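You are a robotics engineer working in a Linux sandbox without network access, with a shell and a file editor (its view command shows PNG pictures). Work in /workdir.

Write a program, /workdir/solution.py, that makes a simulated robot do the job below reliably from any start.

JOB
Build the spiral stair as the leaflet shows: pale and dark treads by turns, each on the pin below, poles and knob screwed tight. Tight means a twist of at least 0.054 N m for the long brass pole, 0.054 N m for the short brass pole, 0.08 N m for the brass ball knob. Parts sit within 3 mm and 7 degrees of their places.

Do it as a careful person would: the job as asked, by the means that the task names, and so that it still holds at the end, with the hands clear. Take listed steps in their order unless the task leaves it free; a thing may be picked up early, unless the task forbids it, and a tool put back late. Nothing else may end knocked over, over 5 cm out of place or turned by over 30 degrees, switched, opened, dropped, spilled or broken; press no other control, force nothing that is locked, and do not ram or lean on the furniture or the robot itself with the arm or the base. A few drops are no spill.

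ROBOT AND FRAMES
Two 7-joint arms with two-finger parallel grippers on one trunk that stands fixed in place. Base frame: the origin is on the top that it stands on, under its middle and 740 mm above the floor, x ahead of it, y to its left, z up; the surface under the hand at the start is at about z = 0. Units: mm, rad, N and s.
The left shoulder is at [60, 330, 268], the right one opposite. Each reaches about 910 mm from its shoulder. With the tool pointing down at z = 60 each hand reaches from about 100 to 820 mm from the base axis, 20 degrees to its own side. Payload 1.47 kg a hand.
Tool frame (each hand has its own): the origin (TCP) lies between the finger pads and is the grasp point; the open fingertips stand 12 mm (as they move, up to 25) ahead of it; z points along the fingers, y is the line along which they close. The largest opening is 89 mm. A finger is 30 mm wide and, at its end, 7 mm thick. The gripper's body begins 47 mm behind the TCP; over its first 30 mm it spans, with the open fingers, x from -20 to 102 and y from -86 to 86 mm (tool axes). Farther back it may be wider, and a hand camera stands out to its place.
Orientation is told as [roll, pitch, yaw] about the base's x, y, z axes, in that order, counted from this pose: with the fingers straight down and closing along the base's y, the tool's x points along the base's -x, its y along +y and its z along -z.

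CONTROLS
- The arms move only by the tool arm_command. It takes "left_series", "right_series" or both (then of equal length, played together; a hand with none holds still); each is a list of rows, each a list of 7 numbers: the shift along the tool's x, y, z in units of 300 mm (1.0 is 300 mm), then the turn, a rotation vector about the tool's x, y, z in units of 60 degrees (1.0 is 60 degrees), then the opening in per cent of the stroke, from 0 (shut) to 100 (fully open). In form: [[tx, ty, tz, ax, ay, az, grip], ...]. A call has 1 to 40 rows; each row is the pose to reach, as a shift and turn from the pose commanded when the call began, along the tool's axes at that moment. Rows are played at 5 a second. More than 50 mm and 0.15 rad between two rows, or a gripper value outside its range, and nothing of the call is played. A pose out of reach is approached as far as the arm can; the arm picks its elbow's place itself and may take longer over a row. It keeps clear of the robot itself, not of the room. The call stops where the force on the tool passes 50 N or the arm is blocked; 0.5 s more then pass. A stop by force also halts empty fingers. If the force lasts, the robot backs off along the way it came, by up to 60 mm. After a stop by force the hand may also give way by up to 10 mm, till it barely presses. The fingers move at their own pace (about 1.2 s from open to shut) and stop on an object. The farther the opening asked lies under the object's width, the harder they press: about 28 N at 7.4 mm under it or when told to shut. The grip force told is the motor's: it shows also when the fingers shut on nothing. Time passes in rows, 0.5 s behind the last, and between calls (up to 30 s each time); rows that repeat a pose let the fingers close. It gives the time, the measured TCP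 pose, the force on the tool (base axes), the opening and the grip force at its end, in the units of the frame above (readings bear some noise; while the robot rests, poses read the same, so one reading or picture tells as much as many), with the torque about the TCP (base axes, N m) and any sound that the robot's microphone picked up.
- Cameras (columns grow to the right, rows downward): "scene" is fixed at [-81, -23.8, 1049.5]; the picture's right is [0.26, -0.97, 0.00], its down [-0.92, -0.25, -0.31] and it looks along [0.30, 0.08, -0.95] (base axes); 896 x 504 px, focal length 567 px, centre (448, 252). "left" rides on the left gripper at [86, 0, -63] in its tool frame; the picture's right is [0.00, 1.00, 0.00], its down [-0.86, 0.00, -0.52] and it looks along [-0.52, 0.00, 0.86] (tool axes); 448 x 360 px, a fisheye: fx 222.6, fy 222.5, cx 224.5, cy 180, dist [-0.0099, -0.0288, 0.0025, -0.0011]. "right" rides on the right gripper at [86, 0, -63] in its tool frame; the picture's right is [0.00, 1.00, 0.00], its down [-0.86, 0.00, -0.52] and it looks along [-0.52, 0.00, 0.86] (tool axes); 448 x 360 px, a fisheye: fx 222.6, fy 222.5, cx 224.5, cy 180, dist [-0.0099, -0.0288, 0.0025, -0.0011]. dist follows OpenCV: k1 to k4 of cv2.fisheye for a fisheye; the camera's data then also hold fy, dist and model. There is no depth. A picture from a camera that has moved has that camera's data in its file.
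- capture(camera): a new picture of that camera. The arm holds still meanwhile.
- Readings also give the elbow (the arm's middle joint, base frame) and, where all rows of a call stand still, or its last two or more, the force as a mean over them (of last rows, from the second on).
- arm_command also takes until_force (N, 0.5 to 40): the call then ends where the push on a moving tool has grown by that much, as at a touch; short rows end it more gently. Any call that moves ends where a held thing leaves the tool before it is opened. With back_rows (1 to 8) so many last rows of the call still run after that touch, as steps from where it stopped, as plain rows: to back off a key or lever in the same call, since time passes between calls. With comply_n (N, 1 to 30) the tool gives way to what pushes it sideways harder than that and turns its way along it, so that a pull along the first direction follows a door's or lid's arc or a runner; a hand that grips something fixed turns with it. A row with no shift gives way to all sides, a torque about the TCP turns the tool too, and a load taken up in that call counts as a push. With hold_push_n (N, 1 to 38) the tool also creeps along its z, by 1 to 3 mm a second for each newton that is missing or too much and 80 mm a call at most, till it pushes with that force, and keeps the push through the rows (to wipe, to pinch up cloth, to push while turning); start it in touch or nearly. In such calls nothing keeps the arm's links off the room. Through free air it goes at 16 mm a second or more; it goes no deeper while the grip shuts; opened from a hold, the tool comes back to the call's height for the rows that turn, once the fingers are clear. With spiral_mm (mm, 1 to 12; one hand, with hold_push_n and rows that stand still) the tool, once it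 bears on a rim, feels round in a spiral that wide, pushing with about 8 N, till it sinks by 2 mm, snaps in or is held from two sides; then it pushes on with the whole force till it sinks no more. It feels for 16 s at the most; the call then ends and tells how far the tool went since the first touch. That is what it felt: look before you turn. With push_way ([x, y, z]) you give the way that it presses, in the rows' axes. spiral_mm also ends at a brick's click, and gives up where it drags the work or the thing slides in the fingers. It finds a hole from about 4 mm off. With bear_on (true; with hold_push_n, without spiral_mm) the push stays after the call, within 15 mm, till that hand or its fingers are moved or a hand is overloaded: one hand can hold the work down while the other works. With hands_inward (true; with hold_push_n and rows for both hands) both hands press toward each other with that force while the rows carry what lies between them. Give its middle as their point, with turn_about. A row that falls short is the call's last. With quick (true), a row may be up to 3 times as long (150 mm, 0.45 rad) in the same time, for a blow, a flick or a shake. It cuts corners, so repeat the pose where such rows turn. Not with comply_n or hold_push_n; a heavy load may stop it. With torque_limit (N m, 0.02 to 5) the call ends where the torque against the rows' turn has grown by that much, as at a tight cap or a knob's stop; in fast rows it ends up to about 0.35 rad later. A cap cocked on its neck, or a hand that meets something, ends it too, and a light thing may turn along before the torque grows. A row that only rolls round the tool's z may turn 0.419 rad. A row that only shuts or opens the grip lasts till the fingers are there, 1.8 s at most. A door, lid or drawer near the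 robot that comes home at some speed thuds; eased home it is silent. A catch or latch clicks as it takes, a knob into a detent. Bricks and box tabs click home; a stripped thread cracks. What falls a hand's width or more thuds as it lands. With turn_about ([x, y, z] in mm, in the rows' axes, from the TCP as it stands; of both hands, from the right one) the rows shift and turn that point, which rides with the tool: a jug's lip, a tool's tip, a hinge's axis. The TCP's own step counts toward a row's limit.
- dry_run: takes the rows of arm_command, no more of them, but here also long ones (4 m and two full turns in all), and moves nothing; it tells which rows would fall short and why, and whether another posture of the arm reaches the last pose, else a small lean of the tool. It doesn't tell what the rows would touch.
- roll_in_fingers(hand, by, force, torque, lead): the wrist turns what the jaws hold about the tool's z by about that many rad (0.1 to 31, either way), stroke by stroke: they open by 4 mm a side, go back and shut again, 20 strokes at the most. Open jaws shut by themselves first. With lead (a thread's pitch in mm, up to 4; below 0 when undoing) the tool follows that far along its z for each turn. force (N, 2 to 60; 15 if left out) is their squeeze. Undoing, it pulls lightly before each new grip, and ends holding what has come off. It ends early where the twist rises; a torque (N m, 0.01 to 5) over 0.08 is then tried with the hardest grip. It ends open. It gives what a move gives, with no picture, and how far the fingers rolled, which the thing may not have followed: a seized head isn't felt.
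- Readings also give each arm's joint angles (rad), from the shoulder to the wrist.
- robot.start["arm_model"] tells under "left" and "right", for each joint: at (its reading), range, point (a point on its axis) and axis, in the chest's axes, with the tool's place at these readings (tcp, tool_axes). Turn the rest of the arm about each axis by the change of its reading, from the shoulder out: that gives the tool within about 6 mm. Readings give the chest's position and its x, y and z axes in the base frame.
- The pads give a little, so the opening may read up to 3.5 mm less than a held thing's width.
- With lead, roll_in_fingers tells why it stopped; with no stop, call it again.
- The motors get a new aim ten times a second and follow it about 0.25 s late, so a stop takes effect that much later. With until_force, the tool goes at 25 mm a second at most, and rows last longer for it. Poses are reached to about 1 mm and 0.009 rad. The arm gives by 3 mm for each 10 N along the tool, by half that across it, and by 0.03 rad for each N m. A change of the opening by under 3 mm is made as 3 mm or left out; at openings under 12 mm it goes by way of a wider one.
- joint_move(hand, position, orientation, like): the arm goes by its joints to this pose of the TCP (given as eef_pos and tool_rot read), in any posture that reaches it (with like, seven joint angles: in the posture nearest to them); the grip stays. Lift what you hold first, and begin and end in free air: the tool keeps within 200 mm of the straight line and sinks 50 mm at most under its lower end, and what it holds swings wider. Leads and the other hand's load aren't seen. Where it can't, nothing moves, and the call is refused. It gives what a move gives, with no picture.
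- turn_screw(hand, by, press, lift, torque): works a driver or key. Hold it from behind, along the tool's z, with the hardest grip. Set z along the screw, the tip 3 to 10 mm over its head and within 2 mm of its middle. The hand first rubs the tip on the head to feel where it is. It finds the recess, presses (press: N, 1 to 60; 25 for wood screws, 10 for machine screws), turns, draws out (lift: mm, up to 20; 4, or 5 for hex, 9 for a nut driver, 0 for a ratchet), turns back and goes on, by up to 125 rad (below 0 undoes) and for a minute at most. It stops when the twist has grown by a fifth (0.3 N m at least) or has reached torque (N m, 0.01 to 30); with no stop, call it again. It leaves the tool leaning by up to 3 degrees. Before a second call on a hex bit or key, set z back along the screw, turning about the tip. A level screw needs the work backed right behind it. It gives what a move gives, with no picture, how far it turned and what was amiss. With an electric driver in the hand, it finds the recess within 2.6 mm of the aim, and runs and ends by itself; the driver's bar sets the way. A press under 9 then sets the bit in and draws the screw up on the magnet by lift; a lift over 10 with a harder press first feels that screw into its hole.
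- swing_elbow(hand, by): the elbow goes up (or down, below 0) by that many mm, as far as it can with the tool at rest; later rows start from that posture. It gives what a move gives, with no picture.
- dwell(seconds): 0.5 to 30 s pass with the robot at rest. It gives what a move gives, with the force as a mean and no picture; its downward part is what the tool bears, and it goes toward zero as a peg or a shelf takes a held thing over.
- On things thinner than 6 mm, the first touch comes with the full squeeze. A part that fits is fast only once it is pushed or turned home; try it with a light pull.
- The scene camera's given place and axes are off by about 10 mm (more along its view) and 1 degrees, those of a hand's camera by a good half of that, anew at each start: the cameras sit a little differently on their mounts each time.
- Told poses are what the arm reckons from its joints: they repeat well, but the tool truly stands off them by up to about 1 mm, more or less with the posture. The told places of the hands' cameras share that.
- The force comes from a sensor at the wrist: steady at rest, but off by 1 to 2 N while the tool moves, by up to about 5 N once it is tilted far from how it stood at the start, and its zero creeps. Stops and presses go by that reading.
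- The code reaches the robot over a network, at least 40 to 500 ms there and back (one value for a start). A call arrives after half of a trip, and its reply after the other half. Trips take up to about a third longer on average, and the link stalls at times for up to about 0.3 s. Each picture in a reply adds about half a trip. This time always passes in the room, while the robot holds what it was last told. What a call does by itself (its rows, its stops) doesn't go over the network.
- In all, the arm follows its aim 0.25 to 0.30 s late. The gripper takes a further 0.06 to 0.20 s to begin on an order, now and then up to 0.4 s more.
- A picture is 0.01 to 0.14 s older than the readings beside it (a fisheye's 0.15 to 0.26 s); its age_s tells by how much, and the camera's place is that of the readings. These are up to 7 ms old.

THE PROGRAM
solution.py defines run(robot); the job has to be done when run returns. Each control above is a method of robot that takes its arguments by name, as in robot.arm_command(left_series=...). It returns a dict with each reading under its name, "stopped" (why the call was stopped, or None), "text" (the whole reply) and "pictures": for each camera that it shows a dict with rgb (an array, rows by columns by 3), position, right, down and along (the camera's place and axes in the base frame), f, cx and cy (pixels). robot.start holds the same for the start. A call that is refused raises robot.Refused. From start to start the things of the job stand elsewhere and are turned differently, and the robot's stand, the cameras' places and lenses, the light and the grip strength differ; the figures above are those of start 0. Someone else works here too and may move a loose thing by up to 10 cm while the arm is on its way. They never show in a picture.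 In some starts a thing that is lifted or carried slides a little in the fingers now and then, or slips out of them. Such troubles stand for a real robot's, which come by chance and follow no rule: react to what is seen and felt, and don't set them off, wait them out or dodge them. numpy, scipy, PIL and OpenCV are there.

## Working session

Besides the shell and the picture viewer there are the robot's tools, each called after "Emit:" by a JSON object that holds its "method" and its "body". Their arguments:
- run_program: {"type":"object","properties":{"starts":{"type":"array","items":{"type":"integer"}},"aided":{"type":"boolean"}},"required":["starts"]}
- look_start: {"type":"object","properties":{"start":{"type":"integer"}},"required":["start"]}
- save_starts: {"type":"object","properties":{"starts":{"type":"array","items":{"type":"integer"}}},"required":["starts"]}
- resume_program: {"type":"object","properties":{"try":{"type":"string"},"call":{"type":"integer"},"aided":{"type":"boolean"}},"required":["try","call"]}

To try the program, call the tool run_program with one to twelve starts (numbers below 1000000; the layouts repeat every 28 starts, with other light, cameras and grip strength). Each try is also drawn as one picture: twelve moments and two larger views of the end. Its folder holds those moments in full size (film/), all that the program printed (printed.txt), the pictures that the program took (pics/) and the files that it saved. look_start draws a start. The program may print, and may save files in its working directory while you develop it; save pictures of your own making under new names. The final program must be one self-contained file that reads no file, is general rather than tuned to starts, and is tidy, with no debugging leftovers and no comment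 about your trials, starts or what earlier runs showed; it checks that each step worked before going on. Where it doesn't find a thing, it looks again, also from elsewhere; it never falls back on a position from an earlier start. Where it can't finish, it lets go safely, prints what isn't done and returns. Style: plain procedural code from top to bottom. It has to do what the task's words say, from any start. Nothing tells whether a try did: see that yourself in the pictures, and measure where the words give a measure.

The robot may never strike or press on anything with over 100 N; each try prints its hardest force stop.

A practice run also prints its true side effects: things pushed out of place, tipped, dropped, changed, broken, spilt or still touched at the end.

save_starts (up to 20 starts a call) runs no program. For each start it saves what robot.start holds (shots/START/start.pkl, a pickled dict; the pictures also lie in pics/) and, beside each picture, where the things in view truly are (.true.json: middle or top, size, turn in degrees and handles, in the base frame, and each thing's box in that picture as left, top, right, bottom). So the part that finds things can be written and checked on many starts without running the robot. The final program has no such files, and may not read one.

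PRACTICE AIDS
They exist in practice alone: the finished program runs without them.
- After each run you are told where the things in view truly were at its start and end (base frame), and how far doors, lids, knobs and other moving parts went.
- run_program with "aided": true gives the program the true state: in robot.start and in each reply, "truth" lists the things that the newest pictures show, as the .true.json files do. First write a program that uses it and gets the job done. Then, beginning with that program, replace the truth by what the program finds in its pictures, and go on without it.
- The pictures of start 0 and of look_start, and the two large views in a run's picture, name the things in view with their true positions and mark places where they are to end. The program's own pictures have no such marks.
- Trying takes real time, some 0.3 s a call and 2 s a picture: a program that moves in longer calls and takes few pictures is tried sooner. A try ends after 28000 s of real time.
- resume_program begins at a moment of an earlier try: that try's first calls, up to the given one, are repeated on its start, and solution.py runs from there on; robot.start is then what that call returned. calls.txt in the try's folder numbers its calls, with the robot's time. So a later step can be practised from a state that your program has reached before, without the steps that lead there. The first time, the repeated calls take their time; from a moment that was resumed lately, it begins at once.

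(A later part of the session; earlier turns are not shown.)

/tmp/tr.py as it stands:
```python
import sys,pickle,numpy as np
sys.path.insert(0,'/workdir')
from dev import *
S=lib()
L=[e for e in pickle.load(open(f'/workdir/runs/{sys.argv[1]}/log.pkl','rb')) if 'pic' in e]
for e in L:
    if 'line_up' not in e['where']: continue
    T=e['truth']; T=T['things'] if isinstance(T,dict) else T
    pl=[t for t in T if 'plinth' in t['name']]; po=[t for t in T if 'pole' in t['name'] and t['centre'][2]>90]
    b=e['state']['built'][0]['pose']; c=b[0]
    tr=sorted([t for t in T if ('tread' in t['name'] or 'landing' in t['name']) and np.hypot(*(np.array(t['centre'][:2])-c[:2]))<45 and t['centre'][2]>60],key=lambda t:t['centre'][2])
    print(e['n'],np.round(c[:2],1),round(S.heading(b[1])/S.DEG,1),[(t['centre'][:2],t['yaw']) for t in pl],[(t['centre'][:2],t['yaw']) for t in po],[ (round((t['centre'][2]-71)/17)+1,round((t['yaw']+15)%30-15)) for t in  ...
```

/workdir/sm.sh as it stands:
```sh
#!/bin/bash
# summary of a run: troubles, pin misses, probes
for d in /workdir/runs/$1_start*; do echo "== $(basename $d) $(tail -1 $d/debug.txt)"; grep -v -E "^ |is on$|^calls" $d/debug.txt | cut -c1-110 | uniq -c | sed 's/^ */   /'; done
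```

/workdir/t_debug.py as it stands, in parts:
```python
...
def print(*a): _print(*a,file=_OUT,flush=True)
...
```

Emit:
{"method": "run_program", "body": {"starts": [159,161,167,168,169,170,171,172,173,174,175,176], "aided": true}}

```text
start 159: the program ran to its end; ended at 2085 s after 885 calls; force stops 0; side effects: none; picture: runs/046_start159/film.png
truly, at the start (base frame, mm): pale maple tread middle [167.0, -243.0, 38.0], turned -18.0 degrees; dark walnut tread middle [256.0, 178.0, 42.0], turned -15.0 degrees; pale maple tread middle [361.0, -122.0, 42.0], turned -15.0 degrees; dark walnut tread middle [466.0, 278.0, 42.0], turned -15.0 degrees; pale maple tread middle [466.0, 178.0, 42.0], turned -15.0 degrees; dark walnut tread middle [174.0, -63.0, 38.0], turned 108.0 degrees; pale maple tread middle [256.0, 278.0, 42.0], turned -15.0 degrees; dark walnut tread middle [361.0, -222.0, 42.0], turned -15.0 degrees; pale maple tread middle [463.0, -107.0, 42.0], turned -122.0 degrees; dark walnut tread middle [361.0, 278.0, 42.0], turned -15.0 degrees; pale maple tread middle [361.0, 178.0, 42.0], turned -15.0 degrees; railed landing middle [476.0, -268.0, 45.0], turned 94.0 degrees; long brass pole middle [438.0, 365.0, 74.0], turned 90.0 degrees; short brass pole middle [382.0, 365.0, 58.0], turned 90.0 degrees; brass ball knob middle [337.0, 407.0, 21.0], turned -171.0 degrees; stair leaflet middle [640.0, 86.0, 133.0], turned -89.0 degrees
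truly, at the end (base frame, mm): pale maple tread middle [323.0, 53.0, 240.0], turned 65.0 degrees; dark walnut tread middle [293.0, 20.0, 88.0], turned 151.0 degrees; pale maple tread middle [297.0, 36.0, 71.0], turned 120.0 degrees; dark walnut tread middle [339.0, 50.0, 223.0], turned 34.0 degrees; pale maple tread middle [325.0, -11.0, 139.0], turned -117.0 degrees; dark walnut tread middle [309.0, -7.0, 122.0], turned -148.0 degrees; pale maple tread middle [351.0, 38.0, 206.0], turned 4.0 degrees; dark walnut tread middle [356.0, 22.0, 189.0], turned -27.0 degrees; pale maple tread middle [353.0, 6.0, 172.0], turned -57.0 degrees; dark walnut tread middle [342.0, -6.0, 156.0], turned -87.0 degrees; pale maple tread middle [297.0, 4.0, 105.0], turned -178.0 degrees; railed landing middle [294.0, 47.0, 259.0], turned 95.0 degrees; short brass pole middle [324.0, 21.0, 206.0], turned 77.0 degrees; brass ball knob middle [324.0, 21.0, 261.0], turned 166.0 degrees; teal t-shirt middle [304.0, 545.0, 34.0], its own corners (two of the hem, then the upper outer ends) [[373.0, 545.0, 2.0], [316.0, 545.0, 1.0], [275.0, 639.0, 1.0], [363.0, 463.0, 5.0]], the middle of its top edge [213.0, 550.0, 2.0], 21% lying open; yellow duster middle [384.0, -495.0, 16.0], its own corners [[398.0, -523.0, 1.0], [309.0, -489.0, 1.0], [391.0, -546.0, 21.0], [520.0, -530.0, 1.0]], 28% lying open
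END calls 885 real 1877 left 0

start 161: the program ran to its end; ended at 1542 s after 642 calls; force stops 0; side effects: none; picture: runs/046_start161/film.png
truly, at the start (base frame, mm): pale maple tread middle [244.0, -341.0, 42.0], turned 80.0 degrees; dark walnut tread middle [179.0, 22.0, 39.0], turned -7.0 degrees; pale maple tread middle [361.0, -222.0, 42.0], turned -15.0 degrees; dark walnut tread middle [466.0, 178.0, 42.0], turned -15.0 degrees; pale maple tread middle [466.0, 78.0, 42.0], turned -15.0 degrees; dark walnut tread middle [179.0, -204.0, 39.0], turned 112.0 degrees; pale maple tread middle [256.0, 178.0, 42.0], turned -15.0 degrees; dark walnut tread middle [361.0, -322.0, 42.0], turned -15.0 degrees; pale maple tread middle [474.0, -108.0, 42.0], turned -10.0 degrees; dark walnut tread middle [361.0, 178.0, 42.0], turned -15.0 degrees; pale maple tread middle [361.0, 78.0, 42.0], turned -15.0 degrees; railed landing middle [509.0, -391.0, 45.0], turned -114.0 degrees; long brass pole middle [438.0, 265.0, 74.0], turned 90.0 degrees; short brass pole middle [382.0, 265.0, 58.0], turned 90.0 degrees; brass ball knob middle [258.0, 264.0, 21.0], turned 66.0 degrees; stair leaflet middle [639.0, -70.0, 133.0], turned -88.0 degrees
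truly, at the end (base frame, mm): pale maple tread middle [352.0, -64.0, 206.0], turned 2.0 degrees; dark walnut tread middle [309.0, -108.0, 122.0], turned -149.0 degrees; pale maple tread middle [297.0, -96.0, 105.0], turned -179.0 degrees; dark walnut tread middle [340.0, -52.0, 223.0], turned 32.0 degrees; pale maple tread middle [325.0, -112.0, 139.0], turned -119.0 degrees; dark walnut tread middle [293.0, -80.0, 88.0], turned 150.0 degrees; pale maple tread middle [353.0, -96.0, 172.0], turned -58.0 degrees; dark walnut tread middle [341.0, -108.0, 156.0], turned -88.0 degrees; pale maple tread middle [324.0, -48.0, 240.0], turned 62.0 degrees; dark walnut tread middle [357.0, -80.0, 189.0], turned -29.0 degrees; pale maple tread middle [297.0, -64.0, 71.0], turned 119.0 degrees; railed landing middle [295.0, -53.0, 259.0], turned 92.0 degrees; short brass pole middle [325.0, -81.0, 206.0], turned 48.0 degrees; brass ball knob middle [325.0, -80.0, 261.0], turned -169.0 degrees; teal t-shirt middle [303.0, 445.0, 34.0], its own corners (two of the hem, then the upper outer ends) [[372.0, 445.0, 2.0], [316.0, 445.0, 1.0], [275.0, 539.0, 1.0], [362.0, 363.0, 5.0]], the middle of its top edge [212.0, 450.0, 2.0], 21% lying open; yellow duster middle [384.0, -595.0, 16.0], its own corners [[398.0, -622.0, 1.0], [309.0, -589.0, 1.0], [392.0, -646.0, 21.0], [520.0, -630.0, 1.0]], 28% lying open
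END calls 642 real 1596 left 0

start 167: the program ran to its end; ended at 1593 s after 647 calls; force stops 0; side effects: none; picture: runs/046_start167/film.png
truly, at the start (base frame, mm): pale maple tread middle [157.0, -232.0, 37.0], turned 154.0 degrees; dark walnut tread middle [168.0, 116.0, 32.0], turned 92.0 degrees; pale maple tread middle [361.0, -122.0, 42.0], turned -15.0 degrees; dark walnut tread middle [464.0, 280.0, 42.0], turned -81.0 degrees; pale maple tread middle [476.0, 135.0, 42.0], turned -53.0 degrees; dark walnut tread middle [185.0, -129.0, 39.0], turned -91.0 degrees; pale maple tread middle [256.0, 278.0, 42.0], turned -15.0 degrees; dark walnut tread middle [288.0, -235.0, 42.0], turned 20.0 degrees; pale maple tread middle [466.0, -46.0, 42.0], turned -73.0 degrees; dark walnut tread middle [361.0, 278.0, 42.0], turned -15.0 degrees; pale maple tread middle [332.0, 170.0, 42.0], turned 45.0 degrees; railed landing middle [479.0, -246.0, 45.0], turned 167.0 degrees; long brass pole middle [438.0, 365.0, 74.0], turned 90.0 degrees; short brass pole middle [382.0, 365.0, 58.0], turned 90.0 degrees; brass ball knob middle [264.0, 357.0, 21.0], turned -154.0 degrees; teal t-shirt middle [304.0, 545.0, 34.0], its own corners (two of the hem, then the upper outer ends) [[373.0, 545.0, 2.0], [316.0, 545.0, 1.0], [275.0, 639.0, 1.0], [363.0, 463.0, 5.0]], the middle of its top edge [213.0, 550.0, 2.0], 21% lying open
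truly, at the end (base frame, mm): pale maple tread middle [352.0, 4.0, 172.0], turned -58.0 degrees; dark walnut tread middle [308.0, -8.0, 122.0], turned -149.0 degrees; pale maple tread middle [296.0, 4.0, 105.0], turned -179.0 degrees; dark walnut tread middle [356.0, 20.0, 189.0], turned -28.0 degrees; pale maple tread middle [325.0, -12.0, 139.0], turned -118.0 degrees; dark walnut tread middle [292.0, 20.0, 88.0], turned 150.0 degrees; pale maple tread middle [324.0, 52.0, 240.0], turned 62.0 degrees; dark walnut tread middle [340.0, 48.0, 223.0], turned 32.0 degrees; pale maple tread middle [297.0, 36.0, 71.0], turned 119.0 degrees; dark walnut tread middle [341.0, -8.0, 156.0], turned -88.0 degrees; pale maple tread middle [352.0, 36.0, 206.0], turned 2.0 degrees; railed landing middle [294.0, 47.0, 259.0], turned 92.0 degrees; short brass pole middle [324.0, 19.0, 206.0], turned 66.0 degrees; brass ball knob middle [324.0, 19.0, 261.0], turned 104.0 degrees; teal t-shirt middle [303.0, 545.0, 34.0], its own corners (two of the hem, then the upper outer ends) [[373.0, 545.0, 2.0], [316.0, 545.0, 1.0], [275.0, 639.0, 1.0], [363.0, 463.0, 5.0]], the middle of its top edge [213.0, 550.0, 2.0], 21% lying open; yellow duster middle [384.0, -495.0, 16.0], its own corners [[398.0, -523.0, 1.0], [309.0, -489.0, 1.0], [391.0, -546.0, 21.0], [520.0, -530.0, 1.0]], 28% lying open
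END calls 647 real 1484 left 0

start 168: the program ran to its end; ended at 1693 s after 686 calls; force stops 0; side effects: none; picture: runs/046_start168/film.png
truly, at the start (base frame, mm): pale maple tread middle [206.0, -242.0, 42.0], turned 114.0 degrees; dark walnut tread middle [172.0, 109.0, 32.0], turned -132.0 degrees; pale maple tread middle [361.0, -122.0, 42.0], turned -15.0 degrees; dark walnut tread middle [458.0, 249.0, 42.0], turned -130.0 degrees; pale maple tread middle [459.0, 124.0, 42.0], turned -74.0 degrees; dark walnut tread middle [171.0, -36.0, 34.0], turned 62.0 degrees; pale maple tread middle [256.0, 278.0, 42.0], turned -15.0 degrees; dark walnut tread middle [337.0, -240.0, 42.0], turned -6.0 degrees; pale maple tread middle [466.0, -122.0, 42.0], turned -15.0 degrees; dark walnut tread middle [345.0, 296.0, 42.0], turned 88.0 degrees; pale maple tread middle [351.0, 179.0, 42.0], turned -152.0 degrees; railed landing middle [471.0, -233.0, 45.0], turned -143.0 degrees; long brass pole middle [438.0, 365.0, 74.0], turned 90.0 degrees; short brass pole middle [382.0, 365.0, 58.0], turned 90.0 degrees; brass ball knob middle [308.0, 386.0, 21.0], turned -80.0 degrees; stair leaflet middle [641.0, -7.0, 133.0], turned -91.0 degrees
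truly, at the end (base frame, mm): pale maple tread middle [353.0, 5.0, 172.0], turned -58.0 degrees; dark walnut tread middle [357.0, 21.0, 189.0], turned -28.0 degrees; pale maple tread middle [298.0, 36.0, 71.0], turned 120.0 degrees; dark walnut tread middle [309.0, -7.0, 122.0], turned -148.0 degrees; pale maple tread middle [353.0, 37.0, 206.0], turned 2.0 degrees; dark walnut tread middle [342.0, -7.0, 156.0], turned -88.0 degrees; pale maple tread middle [325.0, 53.0, 240.0], turned 62.0 degrees; dark walnut tread middle [341.0, 49.0, 223.0], turned 32.0 degrees; pale maple tread middle [298.0, 4.0, 105.0], turned -179.0 degrees; dark walnut tread middle [293.0, 20.0, 88.0], turned 150.0 degrees; pale maple tread middle [326.0, -12.0, 139.0], turned -118.0 degrees; railed landing middle [295.0, 48.0, 259.0], turned 92.0 degrees; short brass pole middle [325.0, 20.0, 206.0], turned 69.0 degrees; brass ball knob middle [325.0, 20.0, 261.0], turned 156.0 degrees; teal t-shirt middle [304.0, 545.0, 34.0], its own corners (two of the hem, then the upper outer ends) [[373.0, 545.0, 2.0], [316.0, 545.0, 1.0], [275.0, 639.0, 1.0], [363.0, 463.0, 5.0]], the middle of its top edge [213.0, 550.0, 2.0], 21% lying open; yellow duster middle [384.0, -495.0, 16.0], its own corners [[398.0, -523.0, 1.0], [309.0, -489.0, 1.0], [391.0, -546.0, 21.0], [520.0, -530.0, 1.0]], 28% lying open
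END calls 686 real 1608 left 0

start 169: the program ran to its end; ended at 1418 s after 597 calls; force stops 0; side effects: none; picture: runs/046_start169/film.png
truly, at the start (base frame, mm): pale maple tread middle [256.0, -372.0, 42.0], turned -15.0 degrees; dark walnut tread middle [256.0, 28.0, 42.0], turned -15.0 degrees; pale maple tread middle [361.0, -272.0, 42.0], turned -15.0 degrees; dark walnut tread middle [506.0, 182.0, 42.0], turned 158.0 degrees; pale maple tread middle [470.0, -31.0, 42.0], turned 101.0 degrees; dark walnut tread middle [173.0, -218.0, 35.0], turned 60.0 degrees; pale maple tread middle [256.0, 128.0, 42.0], turned -15.0 degrees; dark walnut tread middle [361.0, -372.0, 42.0], turned -15.0 degrees; pale maple tread middle [472.0, -181.0, 42.0], turned -74.0 degrees; dark walnut tread middle [361.0, 128.0, 42.0], turned -15.0 degrees; pale maple tread middle [361.0, 28.0, 42.0], turned -15.0 degrees; railed landing middle [491.0, -450.0, 45.0], turned -73.0 degrees; long brass pole middle [438.0, 215.0, 74.0], turned 90.0 degrees; short brass pole middle [382.0, 215.0, 58.0], turned 90.0 degrees; brass ball knob middle [316.0, 234.0, 21.0], turned 175.0 degrees; stair leaflet middle [639.0, -118.0, 133.0], turned -88.0 degrees
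truly, at the end (base frame, mm): pale maple tread middle [324.0, -97.0, 240.0], turned 60.0 degrees; dark walnut tread middle [292.0, -129.0, 88.0], turned 149.0 degrees; pale maple tread middle [352.0, -114.0, 206.0], turned 0.0 degrees; dark walnut tread middle [307.0, -157.0, 122.0], turned -150.0 degrees; pale maple tread middle [297.0, -113.0, 71.0], turned 119.0 degrees; dark walnut tread middle [356.0, -130.0, 189.0], turned -30.0 degrees; pale maple tread middle [323.0, -161.0, 139.0], turned -120.0 degrees; dark walnut tread middle [340.0, -101.0, 223.0], turned 30.0 degrees; pale maple tread middle [352.0, -146.0, 172.0], turned -60.0 degrees; dark walnut tread middle [340.0, -157.0, 156.0], turned -90.0 degrees; pale maple tread middle [296.0, -145.0, 105.0], turned 180.0 degrees; railed landing middle [295.0, -101.0, 259.0], turned 91.0 degrees; short brass pole middle [324.0, -129.0, 206.0], turned 92.0 degrees; brass ball knob middle [324.0, -129.0, 261.0], turned -167.0 degrees; teal t-shirt middle [304.0, 395.0, 34.0], its own corners (two of the hem, then the upper outer ends) [[373.0, 395.0, 2.0], [316.0, 395.0, 1.0], [275.0, 489.0, 1.0], [363.0, 313.0, 5.0]], the middle of its top edge [213.0, 400.0, 2.0], 21% lying open; yellow duster middle [384.0, -645.0, 16.0], its own corners [[398.0, -673.0, 1.0], [309.0, -639.0, 1.0], [391.0, -696.0, 21.0], [520.0, -680.0, 1.0]], 28% lying open
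END calls 597 real 1410 left 0

start 170: the program ran to its end; ended at 1738 s after 661 calls; force stops 0; side effects: none; picture: runs/046_start170/film.png
truly, at the start (base frame, mm): pale maple tread middle [236.0, -352.0, 42.0], turned 117.0 degrees; dark walnut tread middle [256.0, 78.0, 42.0], turned -15.0 degrees; pale maple tread middle [361.0, -222.0, 42.0], turned -15.0 degrees; dark walnut tread middle [506.0, 216.0, 42.0], turned -178.0 degrees; pale maple tread middle [469.0, 24.0, 42.0], turned -134.0 degrees; dark walnut tread middle [181.0, -225.0, 40.0], turned -144.0 degrees; pale maple tread middle [256.0, 178.0, 42.0], turned -15.0 degrees; dark walnut tread middle [361.0, -322.0, 42.0], turned -15.0 degrees; pale maple tread middle [466.0, -222.0, 42.0], turned -15.0 degrees; dark walnut tread middle [361.0, 178.0, 42.0], turned -15.0 degrees; pale maple tread middle [361.0, 78.0, 42.0], turned -15.0 degrees; railed landing middle [474.0, -324.0, 45.0], turned -35.0 degrees; long brass pole middle [438.0, 265.0, 74.0], turned 90.0 degrees; short brass pole middle [382.0, 265.0, 58.0], turned 90.0 degrees; brass ball knob middle [303.0, 249.0, 21.0], turned -103.0 degrees; stair leaflet middle [644.0, -86.0, 133.0], turned -90.0 degrees
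truly, at the end (base frame, mm): pale maple tread middle [324.0, -48.0, 240.0], turned 62.0 degrees; dark walnut tread middle [309.0, -108.0, 122.0], turned -148.0 degrees; pale maple tread middle [297.0, -64.0, 71.0], turned 120.0 degrees; dark walnut tread middle [341.0, -108.0, 156.0], turned -88.0 degrees; pale maple tread middle [353.0, -96.0, 172.0], turned -58.0 degrees; dark walnut tread middle [293.0, -80.0, 88.0], turned 150.0 degrees; pale maple tread middle [352.0, -63.0, 206.0], turned 2.0 degrees; dark walnut tread middle [340.0, -52.0, 223.0], turned 32.0 degrees; pale maple tread middle [297.0, -96.0, 105.0], turned -179.0 degrees; dark walnut tread middle [357.0, -80.0, 189.0], turned -28.0 degrees; pale maple tread middle [325.0, -112.0, 139.0], turned -118.0 degrees; railed landing middle [295.0, -52.0, 259.0], turned 92.0 degrees; short brass pole middle [324.0, -80.0, 206.0], turned 92.0 degrees; brass ball knob middle [324.0, -80.0, 261.0], turned 137.0 degrees; teal t-shirt middle [304.0, 445.0, 34.0], its own corners (two of the hem, then the upper outer ends) [[373.0, 445.0, 2.0], [316.0, 445.0, 1.0], [275.0, 539.0, 1.0], [363.0, 363.0, 5.0]], the middle of its top edge [213.0, 450.0, 2.0], 21% lying open; yellow duster middle [384.0, -595.0, 16.0], its own corners [[398.0, -623.0, 1.0], [309.0, -589.0, 1.0], [391.0, -646.0, 21.0], [520.0, -630.0, 1.0]], 28% lying open
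END calls 661 real 1643 left 0

start 171: the program ran to its end; ended at 1603 s after 671 calls; force stops 0; side effects: none; picture: runs/046_start171/film.png
truly, at the start (base frame, mm): pale maple tread middle [256.0, -322.0, 42.0], turned -15.0 degrees; dark walnut tread middle [256.0, 78.0, 42.0], turned -15.0 degrees; pale maple tread middle [361.0, -222.0, 42.0], turned -15.0 degrees; dark walnut tread middle [503.0, 228.0, 42.0], turned 96.0 degrees; pale maple tread middle [466.0, 78.0, 42.0], turned -15.0 degrees; dark walnut tread middle [180.0, -157.0, 39.0], turned 176.0 degrees; pale maple tread middle [256.0, 178.0, 42.0], turned -15.0 degrees; dark walnut tread middle [361.0, -322.0, 42.0], turned -15.0 degrees; pale maple tread middle [478.0, -184.0, 42.0], turned -76.0 degrees; dark walnut tread middle [363.0, 175.0, 42.0], turned -152.0 degrees; pale maple tread middle [361.0, 78.0, 42.0], turned -15.0 degrees; railed landing middle [499.0, -417.0, 45.0], turned -22.0 degrees; long brass pole middle [438.0, 265.0, 74.0], turned 90.0 degrees; short brass pole middle [382.0, 265.0, 58.0], turned 90.0 degrees; brass ball knob middle [319.0, 293.0, 21.0], turned 113.0 degrees; slate plinth middle [325.0, -80.0, 29.0], turned -90.0 degrees
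truly, at the end (base frame, mm): pale maple tread middle [323.0, -47.0, 240.0], turned 63.0 degrees; dark walnut tread middle [309.0, -107.0, 122.0], turned -148.0 degrees; pale maple tread middle [297.0, -64.0, 71.0], turned 120.0 degrees; dark walnut tread middle [339.0, -51.0, 223.0], turned 33.0 degrees; pale maple tread middle [353.0, -95.0, 172.0], turned -57.0 degrees; dark walnut tread middle [292.0, -80.0, 88.0], turned 150.0 degrees; pale maple tread middle [352.0, -63.0, 206.0], turned 3.0 degrees; dark walnut tread middle [341.0, -107.0, 156.0], turned -88.0 degrees; pale maple tread middle [297.0, -96.0, 105.0], turned -179.0 degrees; dark walnut tread middle [357.0, -79.0, 189.0], turned -27.0 degrees; pale maple tread middle [325.0, -111.0, 139.0], turned -118.0 degrees; railed landing middle [294.0, -52.0, 259.0], turned 93.0 degrees; short brass pole middle [324.0, -80.0, 206.0], turned 76.0 degrees; brass ball knob middle [324.0, -80.0, 261.0], turned 176.0 degrees; teal t-shirt middle [303.0, 445.0, 34.0], its own corners (two of the hem, then the upper outer ends) [[372.0, 445.0, 2.0], [316.0, 445.0, 1.0], [275.0, 539.0, 1.0], [362.0, 363.0, 5.0]], the middle of its top edge [212.0, 450.0, 2.0], 21% lying open; yellow duster middle [384.0, -595.0, 16.0], its own corners [[398.0, -622.0, 1.0], [309.0, -589.0, 1.0], [392.0, -646.0, 21.0], [520.0, -630.0, 1.0]], 28% lying open
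END calls 671 real 1601 left 0

start 172: the program ran to its end; ended at 1858 s after 722 calls; force stops 0; side effects: none; picture: runs/046_start172/film.png
truly, at the start (base frame, mm): pale maple tread middle [217.0, -322.0, 42.0], turned 86.0 degrees; dark walnut tread middle [256.0, 78.0, 42.0], turned -15.0 degrees; pale maple tread middle [349.0, -217.0, 42.0], turned -100.0 degrees; dark walnut tread middle [514.0, 222.0, 42.0], turned -62.0 degrees; pale maple tread middle [461.0, 6.0, 42.0], turned 79.0 degrees; dark walnut tread middle [256.0, -222.0, 42.0], turned -15.0 degrees; pale maple tread middle [256.0, 178.0, 42.0], turned -15.0 degrees; dark walnut tread middle [361.0, -322.0, 42.0], turned -15.0 degrees; pale maple tread middle [460.0, -199.0, 42.0], turned 70.0 degrees; dark walnut tread middle [361.0, 178.0, 42.0], turned -15.0 degrees; pale maple tread middle [361.0, 78.0, 42.0], turned -15.0 degrees; railed landing middle [505.0, -376.0, 45.0], turned -52.0 degrees; long brass pole middle [438.0, 265.0, 74.0], turned 90.0 degrees; short brass pole middle [382.0, 265.0, 58.0], turned 90.0 degrees; brass ball knob middle [284.0, 309.0, 21.0], turned -155.0 degrees; stair leaflet middle [643.0, -92.0, 133.0], turned -89.0 degrees
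truly, at the end (base frame, mm): pale maple tread middle [352.0, -64.0, 206.0], turned 1.0 degrees; dark walnut tread middle [293.0, -80.0, 88.0], turned 150.0 degrees; pale maple tread middle [324.0, -47.0, 240.0], turned 62.0 degrees; dark walnut tread middle [341.0, -107.0, 156.0], turned -89.0 degrees; pale maple tread middle [297.0, -64.0, 71.0], turned 120.0 degrees; dark walnut tread middle [309.0, -107.0, 122.0], turned -149.0 degrees; pale maple tread middle [353.0, -95.0, 172.0], turned -59.0 degrees; dark walnut tread middle [340.0, -51.0, 223.0], turned 32.0 degrees; pale maple tread middle [325.0, -111.0, 139.0], turned -119.0 degrees; dark walnut tread middle [357.0, -79.0, 189.0], turned -29.0 degrees; pale maple tread middle [297.0, -95.0, 105.0], turned -179.0 degrees; railed landing middle [295.0, -52.0, 259.0], turned 92.0 degrees; short brass pole middle [325.0, -80.0, 206.0], turned 70.0 degrees; brass ball knob middle [325.0, -80.0, 261.0], turned 169.0 degrees; teal t-shirt middle [304.0, 445.0, 34.0], its own corners (two of the hem, then the upper outer ends) [[373.0, 445.0, 2.0], [316.0, 445.0, 1.0], [275.0, 539.0, 1.0], [363.0, 363.0, 5.0]], the middle of its top edge [213.0, 450.0, 2.0], 21% lying open; yellow duster middle [384.0, -595.0, 16.0], its own corners [[398.0, -623.0, 1.0], [309.0, -589.0, 1.0], [391.0, -646.0, 21.0], [520.0, -630.0, 1.0]], 28% lying open
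END calls 722 real 1716 left 0

start 173: the program ran to its end; ended at 1607 s after 642 calls; force stops 0; side effects: none; picture: runs/046_start173/film.png
truly, at the start (base frame, mm): pale maple tread middle [256.0, -422.0, 42.0], turned -15.0 degrees; dark walnut tread middle [256.0, -22.0, 42.0], turned -15.0 degrees; pale maple tread middle [361.0, -322.0, 42.0], turned -15.0 degrees; dark walnut tread middle [517.0, 99.0, 42.0], turned 141.0 degrees; pale maple tread middle [480.0, -23.0, 42.0], turned -64.0 degrees; dark walnut tread middle [173.0, -314.0, 38.0], turned -59.0 degrees; pale maple tread middle [256.0, 78.0, 42.0], turned -15.0 degrees; dark walnut tread middle [361.0, -422.0, 42.0], turned -15.0 degrees; pale maple tread middle [466.0, -322.0, 42.0], turned -15.0 degrees; dark walnut tread middle [361.0, 78.0, 42.0], turned -15.0 degrees; pale maple tread middle [361.0, -22.0, 42.0], turned -15.0 degrees; railed landing middle [480.0, -465.0, 45.0], turned -47.0 degrees; long brass pole middle [438.0, 165.0, 74.0], turned 90.0 degrees; short brass pole middle [382.0, 165.0, 58.0], turned 90.0 degrees; brass ball knob middle [316.0, 183.0, 21.0], turned 176.0 degrees; slate plinth middle [325.0, -180.0, 29.0], turned -90.0 degrees
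truly, at the end (base frame, mm): pale maple tread middle [323.0, -147.0, 240.0], turned 64.0 degrees; dark walnut tread middle [292.0, -179.0, 88.0], turned 151.0 degrees; pale maple tread middle [353.0, -194.0, 172.0], turned -57.0 degrees; dark walnut tread middle [339.0, -150.0, 223.0], turned 33.0 degrees; pale maple tread middle [325.0, -211.0, 139.0], turned -117.0 degrees; dark walnut tread middle [341.0, -206.0, 156.0], turned -87.0 degrees; pale maple tread middle [297.0, -163.0, 71.0], turned 120.0 degrees; dark walnut tread middle [356.0, -178.0, 189.0], turned -27.0 degrees; pale maple tread middle [352.0, -162.0, 206.0], turned 3.0 degrees; dark walnut tread middle [309.0, -207.0, 122.0], turned -148.0 degrees; pale maple tread middle [297.0, -195.0, 105.0], turned -178.0 degrees; railed landing middle [294.0, -152.0, 259.0], turned 94.0 degrees; short brass pole middle [324.0, -179.0, 206.0], turned 75.0 degrees; brass ball knob middle [324.0, -179.0, 261.0], turned 175.0 degrees; teal t-shirt middle [303.0, 345.0, 34.0], its own corners (two of the hem, then the upper outer ends) [[372.0, 345.0, 2.0], [316.0, 345.0, 1.0], [275.0, 439.0, 1.0], [362.0, 263.0, 5.0]], the middle of its top edge [212.0, 350.0, 2.0], 21% lying open; yellow duster middle [384.0, -695.0, 16.0], its own corners [[398.0, -722.0, 1.0], [309.0, -689.0, 1.0], [392.0, -746.0, 21.0], [520.0, -730.0, 1.0]], 28% lying open
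END calls 642 real 1529 left 0

start 174: the program ran to its end; ended at 1638 s after 635 calls; force stops 0; side effects: none; picture: runs/046_start174/film.png
truly, at the start (base frame, mm): pale maple tread middle [155.0, -214.0, 32.0], turned 84.0 degrees; dark walnut tread middle [256.0, 178.0, 42.0], turned -15.0 degrees; pale maple tread middle [361.0, -122.0, 42.0], turned -15.0 degrees; dark walnut tread middle [481.0, 283.0, 42.0], turned 174.0 degrees; pale maple tread middle [491.0, 70.0, 42.0], turned 93.0 degrees; dark walnut tread middle [174.0, -65.0, 38.0], turned 175.0 degrees; pale maple tread middle [256.0, 278.0, 42.0], turned -15.0 degrees; dark walnut tread middle [326.0, -229.0, 42.0], turned -59.0 degrees; pale maple tread middle [470.0, -62.0, 42.0], turned 42.0 degrees; dark walnut tread middle [361.0, 278.0, 42.0], turned -15.0 degrees; pale maple tread middle [362.0, 167.0, 42.0], turned -3.0 degrees; railed landing middle [440.0, -252.0, 45.0], turned -175.0 degrees; long brass pole middle [438.0, 365.0, 74.0], turned 90.0 degrees; short brass pole middle [382.0, 365.0, 58.0], turned 90.0 degrees; brass ball knob middle [274.0, 352.0, 21.0], turned -123.0 degrees; teal t-shirt middle [303.0, 545.0, 34.0], its own corners (two of the hem, then the upper outer ends) [[372.0, 545.0, 2.0], [316.0, 545.0, 1.0], [275.0, 639.0, 1.0], [362.0, 463.0, 5.0]], the middle of its top edge [212.0, 550.0, 2.0], 21% lying open
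truly, at the end (base frame, mm): pale maple tread middle [324.0, 53.0, 240.0], turned 62.0 degrees; dark walnut tread middle [309.0, -7.0, 122.0], turned -148.0 degrees; pale maple tread middle [297.0, 37.0, 71.0], turned 120.0 degrees; dark walnut tread middle [340.0, 49.0, 223.0], turned 32.0 degrees; pale maple tread middle [353.0, 5.0, 172.0], turned -58.0 degrees; dark walnut tread middle [293.0, 21.0, 88.0], turned 150.0 degrees; pale maple tread middle [352.0, 37.0, 206.0], turned 2.0 degrees; dark walnut tread middle [341.0, -7.0, 156.0], turned -88.0 degrees; pale maple tread middle [297.0, 5.0, 105.0], turned -179.0 degrees; dark walnut tread middle [357.0, 21.0, 189.0], turned -28.0 degrees; pale maple tread middle [325.0, -11.0, 139.0], turned -118.0 degrees; railed landing middle [295.0, 48.0, 259.0], turned 92.0 degrees; short brass pole middle [324.0, 21.0, 206.0], turned 90.0 degrees; brass ball knob middle [324.0, 21.0, 261.0], turned 163.0 degrees; teal t-shirt middle [303.0, 545.0, 34.0], its own corners (two of the hem, then the upper outer ends) [[372.0, 545.0, 2.0], [316.0, 545.0, 1.0], [275.0, 639.0, 1.0], [362.0, 463.0, 5.0]], the middle of its top edge [212.0, 550.0, 2.0], 21% lying open; yellow duster middle [384.0, -495.0, 16.0], its own corners [[398.0, -522.0, 1.0], [309.0, -489.0, 1.0], [392.0, -546.0, 21.0], [520.0, -530.0, 1.0]], 28% lying open
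END calls 635 real 1521 left 0

start 175: the program ran to its end; ended at 1680 s after 694 calls; force stops 0; side effects: none; picture: runs/046_start175/film.png
truly, at the start (base frame, mm): pale maple tread middle [231.0, -290.0, 42.0], turned 107.0 degrees; dark walnut tread middle [256.0, 128.0, 42.0], turned -15.0 degrees; pale maple tread middle [361.0, -172.0, 42.0], turned -15.0 degrees; dark walnut tread middle [487.0, 251.0, 42.0], turned -95.0 degrees; pale maple tread middle [465.0, 57.0, 42.0], turned 13.0 degrees; dark walnut tread middle [156.0, -108.0, 32.0], turned 69.0 degrees; pale maple tread middle [249.0, 256.0, 42.0], turned 67.0 degrees; dark walnut tread middle [361.0, -272.0, 42.0], turned -15.0 degrees; pale maple tread middle [466.0, -172.0, 42.0], turned -15.0 degrees; dark walnut tread middle [389.0, 266.0, 42.0], turned -179.0 degrees; pale maple tread middle [361.0, 128.0, 42.0], turned -15.0 degrees; railed landing middle [474.0, -274.0, 45.0], turned -35.0 degrees; long brass pole middle [438.0, 315.0, 74.0], turned 90.0 degrees; short brass pole middle [382.0, 315.0, 58.0], turned 90.0 degrees; brass ball knob middle [272.0, 343.0, 21.0], turned -53.0 degrees; teal t-shirt middle [304.0, 495.0, 34.0], its own corners (two of the hem, then the upper outer ends) [[373.0, 495.0, 2.0], [316.0, 495.0, 1.0], [275.0, 589.0, 1.0], [363.0, 413.0, 5.0]], the middle of its top edge [213.0, 500.0, 2.0], 21% lying open
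truly, at the end (base frame, mm): pale maple tread middle [324.0, 3.0, 240.0], turned 62.0 degrees; dark walnut tread middle [293.0, -29.0, 88.0], turned 150.0 degrees; pale maple tread middle [325.0, -61.0, 139.0], turned -119.0 degrees; dark walnut tread middle [309.0, -57.0, 122.0], turned -149.0 degrees; pale maple tread middle [297.0, -13.0, 71.0], turned 119.0 degrees; dark walnut tread middle [341.0, -57.0, 156.0], turned -89.0 degrees; pale maple tread middle [352.0, -13.0, 206.0], turned 1.0 degrees; dark walnut tread middle [357.0, -29.0, 189.0], turned -29.0 degrees; pale maple tread middle [352.0, -45.0, 172.0], turned -59.0 degrees; dark walnut tread middle [340.0, -1.0, 223.0], turned 31.0 degrees; pale maple tread middle [297.0, -45.0, 105.0], turned -180.0 degrees; railed landing middle [295.0, -2.0, 259.0], turned 92.0 degrees; short brass pole middle [325.0, -30.0, 206.0], turned 69.0 degrees; brass ball knob middle [325.0, -30.0, 261.0], turned -167.0 degrees; teal t-shirt middle [304.0, 495.0, 34.0], its own corners (two of the hem, then the upper outer ends) [[373.0, 495.0, 2.0], [316.0, 495.0, 1.0], [275.0, 589.0, 1.0], [363.0, 413.0, 5.0]], the middle of its top edge [213.0, 500.0, 2.0], 21% lying open; yellow duster middle [384.0, -545.0, 16.0], its own corners [[398.0, -573.0, 1.0], [309.0, -539.0, 1.0], [391.0, -596.0, 21.0], [520.0, -580.0, 1.0]], 28% lying open
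END calls 694 real 1654 left 0

start 176: the program ran to its end; ended at 1501 s after 601 calls; force stops 0; side effects: none; picture: runs/046_start176/film.png
truly, at the start (base frame, mm): pale maple tread middle [179.0, -322.0, 38.0], turned 93.0 degrees; dark walnut tread middle [278.0, 77.0, 42.0], turned 99.0 degrees; pale maple tread middle [363.0, -220.0, 42.0], turned 113.0 degrees; dark walnut tread middle [525.0, 230.0, 42.0], turned 45.0 degrees; pale maple tread middle [455.0, 79.0, 42.0], turned 173.0 degrees; dark walnut tread middle [206.0, -217.0, 42.0], turned 35.0 degrees; pale maple tread middle [256.0, 178.0, 42.0], turned -15.0 degrees; dark walnut tread middle [317.0, -316.0, 42.0], turned 11.0 degrees; pale maple tread middle [466.0, -222.0, 42.0], turned -15.0 degrees; dark walnut tread middle [388.0, 170.0, 42.0], turned -88.0 degrees; pale maple tread middle [360.0, 76.0, 42.0], turned -89.0 degrees; railed landing middle [474.0, -324.0, 45.0], turned -35.0 degrees; long brass pole middle [438.0, 265.0, 74.0], turned 90.0 degrees; short brass pole middle [382.0, 265.0, 58.0], turned 90.0 degrees; brass ball knob middle [265.0, 248.0, 21.0], turned -108.0 degrees; slate plinth middle [325.0, -80.0, 29.0], turned -90.0 degrees
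truly, at the end (base frame, mm): pale maple tread middle [324.0, -48.0, 240.0], turned 61.0 degrees; dark walnut tread middle [308.0, -108.0, 122.0], turned -149.0 degrees; pale maple tread middle [296.0, -64.0, 71.0], turned 119.0 degrees; dark walnut tread middle [292.0, -80.0, 88.0], turned 150.0 degrees; pale maple tread middle [352.0, -96.0, 172.0], turned -60.0 degrees; dark walnut tread middle [340.0, -108.0, 156.0], turned -90.0 degrees; pale maple tread middle [352.0, -65.0, 206.0], turned 0.0 degrees; dark walnut tread middle [340.0, -52.0, 223.0], turned 30.0 degrees; pale maple tread middle [296.0, -96.0, 105.0], turned 180.0 degrees; dark walnut tread middle [356.0, -81.0, 189.0], turned -30.0 degrees; pale maple tread middle [323.0, -112.0, 139.0], turned -120.0 degrees; railed landing middle [295.0, -52.0, 259.0], turned 91.0 degrees; short brass pole middle [324.0, -80.0, 206.0], turned 90.0 degrees; brass ball knob middle [324.0, -80.0, 261.0], turned -168.0 degrees; teal t-shirt middle [304.0, 445.0, 34.0], its own corners (two of the hem, then the upper outer ends) [[373.0, 445.0, 2.0], [316.0, 445.0, 1.0], [275.0, 539.0, 1.0], [363.0, 363.0, 5.0]], the middle of its top edge [213.0, 450.0, 2.0], 21% lying open; yellow duster middle [384.0, -595.0, 16.0], its own corners [[398.0, -623.0, 1.0], [309.0, -589.0, 1.0], [391.0, -646.0, 21.0], [520.0, -630.0, 1.0]], 28% lying open
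END calls 601 real 1451 left 0
```

```bash
cd /workdir; cat tr.py; ./sm.sh 046; ls runs/046_start159 | head
```

```text
import sys,pickle,numpy as np
run=sys.argv[1]; lo,hi=int(sys.argv[2]),int(sys.argv[3])
L=pickle.load(open(f'runs/{run}/log.pkl','rb'))
for e in L:
    if e.get('truth') and lo<=e['n']<=hi and e['where'][-2] in ('line_up','mount'):
        T=e['truth']
        px,py=e['state']['built'][0]['pose'][0][:2]
        out=[]
        for t in T:
            m=t['centre']
            if np.hypot(m[0]-px,m[1]-py)<50 and 'pole' not in t['name']: out.append((m[2],f"{t['name'][:4]}{[int(v) for v in m]}y{t['yaw']:.0f}t{t['tilt']}"))
        print(e['n'],e['where'][-2],' '.join(o[1] for o in sorted(out)))
== 046_start159 calls 885 real 1877 robot 2085.2
   1 tread 2: it is no longer where it was
   1 tread 4: the tread slipped out of the fingers
   2 tread 9: the tread slipped out of the fingers
== 046_start161 calls 642 real 1596 robot 1541.7
   1 short pole: the short pole slipped out of the fingers
== 046_start167 calls 647 real 1484 robot 1593.3
== 046_start168 calls 686 real 1608 robot 1692.8
== 046_start169 calls 597 real 1410 robot 1418.0
== 046_start170 calls 661 real 1643 robot 1737.7
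   1 tread 4: the tread slipped out of the fingers
   2 tread 7: the tread slipped out of the fingers
== 046_start171 calls 671 real 1601 robot 1602.7
   1 tread 7: the left arm stopped: it fell short; lining it up again
   1 tread 7: no clear way for the left arm
== 046_start172 calls 722 real 1716 robot 1858.2
   2 tread 6: the tread slipped out of the fingers
== 046_start173 calls 642 real 1529 robot 1607.1
== 046_start174 calls 635 real 1521 robot 1638.4
== 046_start175 calls 694 real 1654 robot 1680.0
   1 tread 8: the tread slipped out of the fingers
   1 tread 10: the tread slipped out of the fingers
== 046_start176 calls 601 real 1451 robot 1500.8
calls.txt
debug.txt
film
film.png
log.pkl
pics
printed.txt
solution.py
```

View /workdir/runs/046_start159/film.png

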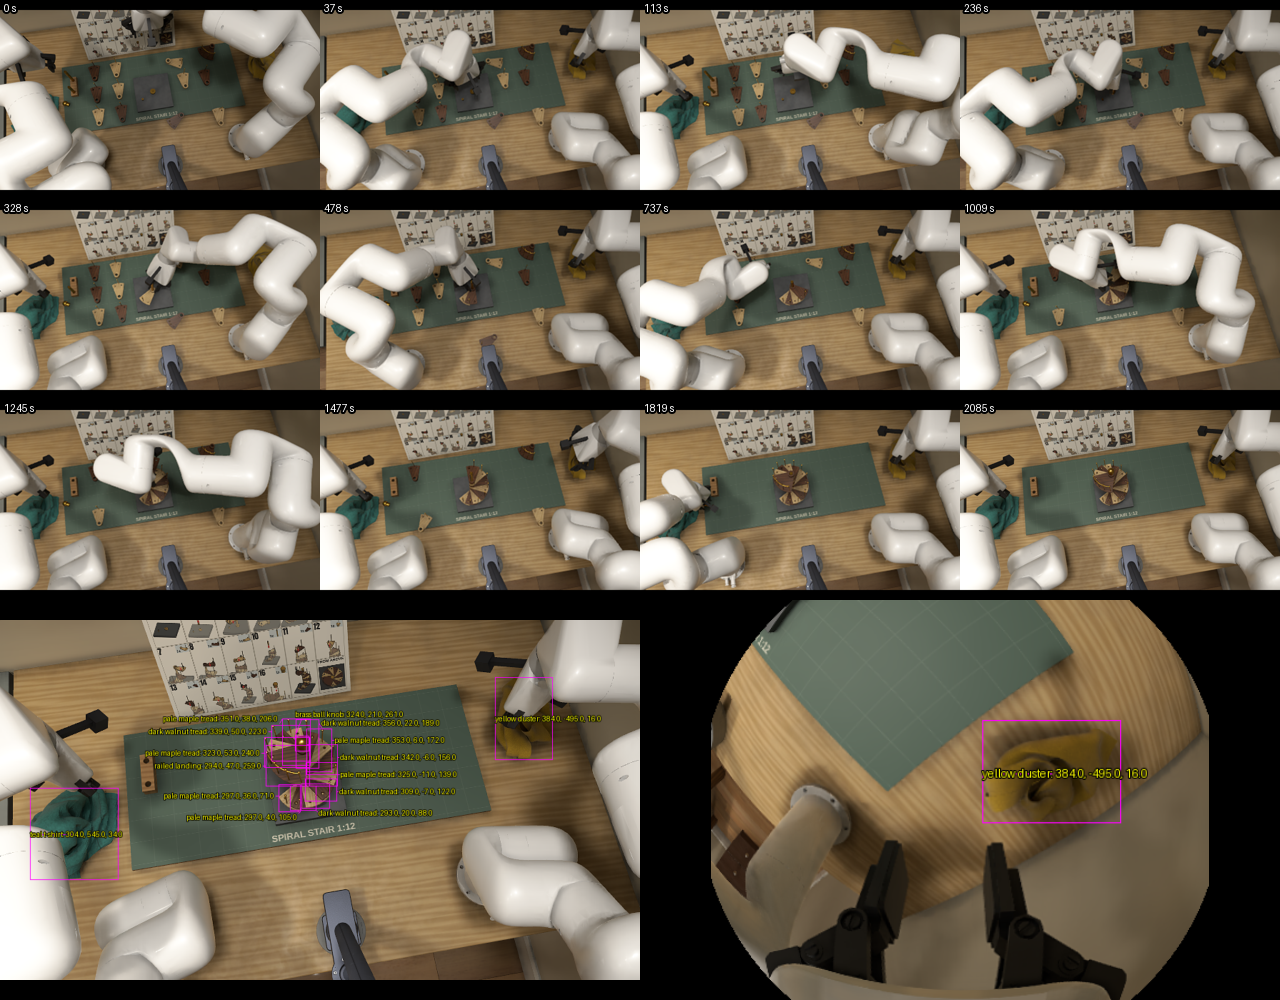

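```bash
cd /workdir && cat > tw.py <<'E'
import sys,pickle,numpy as np
run=sys.argv[1]
L=pickle.load(open(f'runs/{run}/log.pkl','rb'))
last=None
for e in L:
    if not e.get('truth') or not e['state']['built']: continue
    px,py=e['state']['built'][0]['pose'][0][:2]
    row=['  . ']*12; pl=''
    for t in e['truth']:
        m=t['centre']
        if 'plinth' in t['name']: pl=f"pl{m[:2]}y{t['yaw']}"
        if np.hypot(m[0]-px,m[1]-py)<50 and ('tread' in t['name'] or 'landing' in t['name']):
            k=11 if 'landing' in t['name'] else round((m[2]-71)/16.9)
            if 0<=k<12:
                d=(t['yaw']-120-30*k+180)%360-180
                if abs(d)<15: row[k]=f'{d:4.0f}'
    s=''.join(row)
    if s!=last and s.strip(' .'): print(f"{e['n']:4d} {e['where'][-2]:12s}",s,pl)
    last=s
E
python tw.py 046_start159 | head -90
```

```text
 120 turn_to_pin     0  .   .   .   .   .   .   .   .   .   .   .  pl[324.0, 20.0]y-90.0
 201 turn_to_pin     0   0  .   .   .   .   .   .   .   .   .   .  pl[324.0, 20.0]y-90.0
 204 mount           0   1  .   .   .   .   .   .   .   .   .   .  pl[324.0, 20.0]y-90.0
 239 turn_to_pin     0   1   0  .   .   .   .   .   .   .   .   .  pl[325.0, 20.0]y-90.0
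 242 turn_to_pin     1   1   2  .   .   .   .   .   .   .   .   .  pl[325.0, 20.0]y-90.0
 245 mount           1   2   2  .   .   .   .   .   .   .   .   .  pl[325.0, 20.0]y-90.0
 313 turn_to_pin     1   2   2   1  .   .   .   .   .   .   .   .  pl[325.0, 20.0]y-90.0
 316 turn_to_pin     1   1   2   2  .   .   .   .   .   .   .   .  pl[325.0, 20.0]y-90.0
 351 turn_to_pin     0   1   2   2   1  .   .   .   .   .   .   .  pl[325.0, 20.0]y-90.0
 354 turn_to_pin     1   1   2   2   2  .   .   .   .   .   .   .  pl[325.0, 20.0]y-90.0
 357 mount           0   1   2   2   2  .   .   .   .   .   .   .  pl[325.0, 20.0]y-90.0
 393 turn_to_pin     0   1   2   2   2   1  .   .   .   .   .   .  pl[325.0, 20.0]y-90.0
 396 turn_to_pin     0   1   2   2   2   2  .   .   .   .   .   .  pl[325.0, 20.0]y-90.0
 491 turn_to_pin     0   1   2   2   2   2   2  .   .   .   .   .  pl[325.0, 20.0]y-90.0
 529 pick_up         1   1   2   2   3   2   2  .   .   .   .   .  
 544 turn_to_pin     1   1   2   3   3   3   3  .   .   .   .   .  pl[324.0, 21.0]y-90.0
 547 turn_to_pin     1   1   2   3   3   3   3   2  .   .   .   .  pl[324.0, 21.0]y-90.0
 550 mount           1   1   2   3   3   2   3   2  .   .   .   .  
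 706 turn_to_pin     1   1   2   3   3   2   3   2   2  .   .   .  pl[324.0, 21.0]y-90.0
 709 mount           0   1   2   3   3   3   3   2   2  .   .   .  
 731 turn_to_pin     0   1   2   3   3   2   2   2   2   2  .   .  pl[324.0, 20.0]y-90.0
 783 turn_to_pin     0   1   2   3   3   3   3   2   2   2  .   .  pl[324.0, 20.0]y-90.0
 786 turn_to_pin     0   1   2   3   3   3   3   3   3   3   2  .  pl[324.0, 20.0]y-90.0
 809 turn_to_pin     0   1   2   3   3   3   3   3   3   3   2   2 pl[324.0, 20.0]y-90.0
 872 line_up         0   1   2   3   3   3   3   3   3   3   3   2 
```

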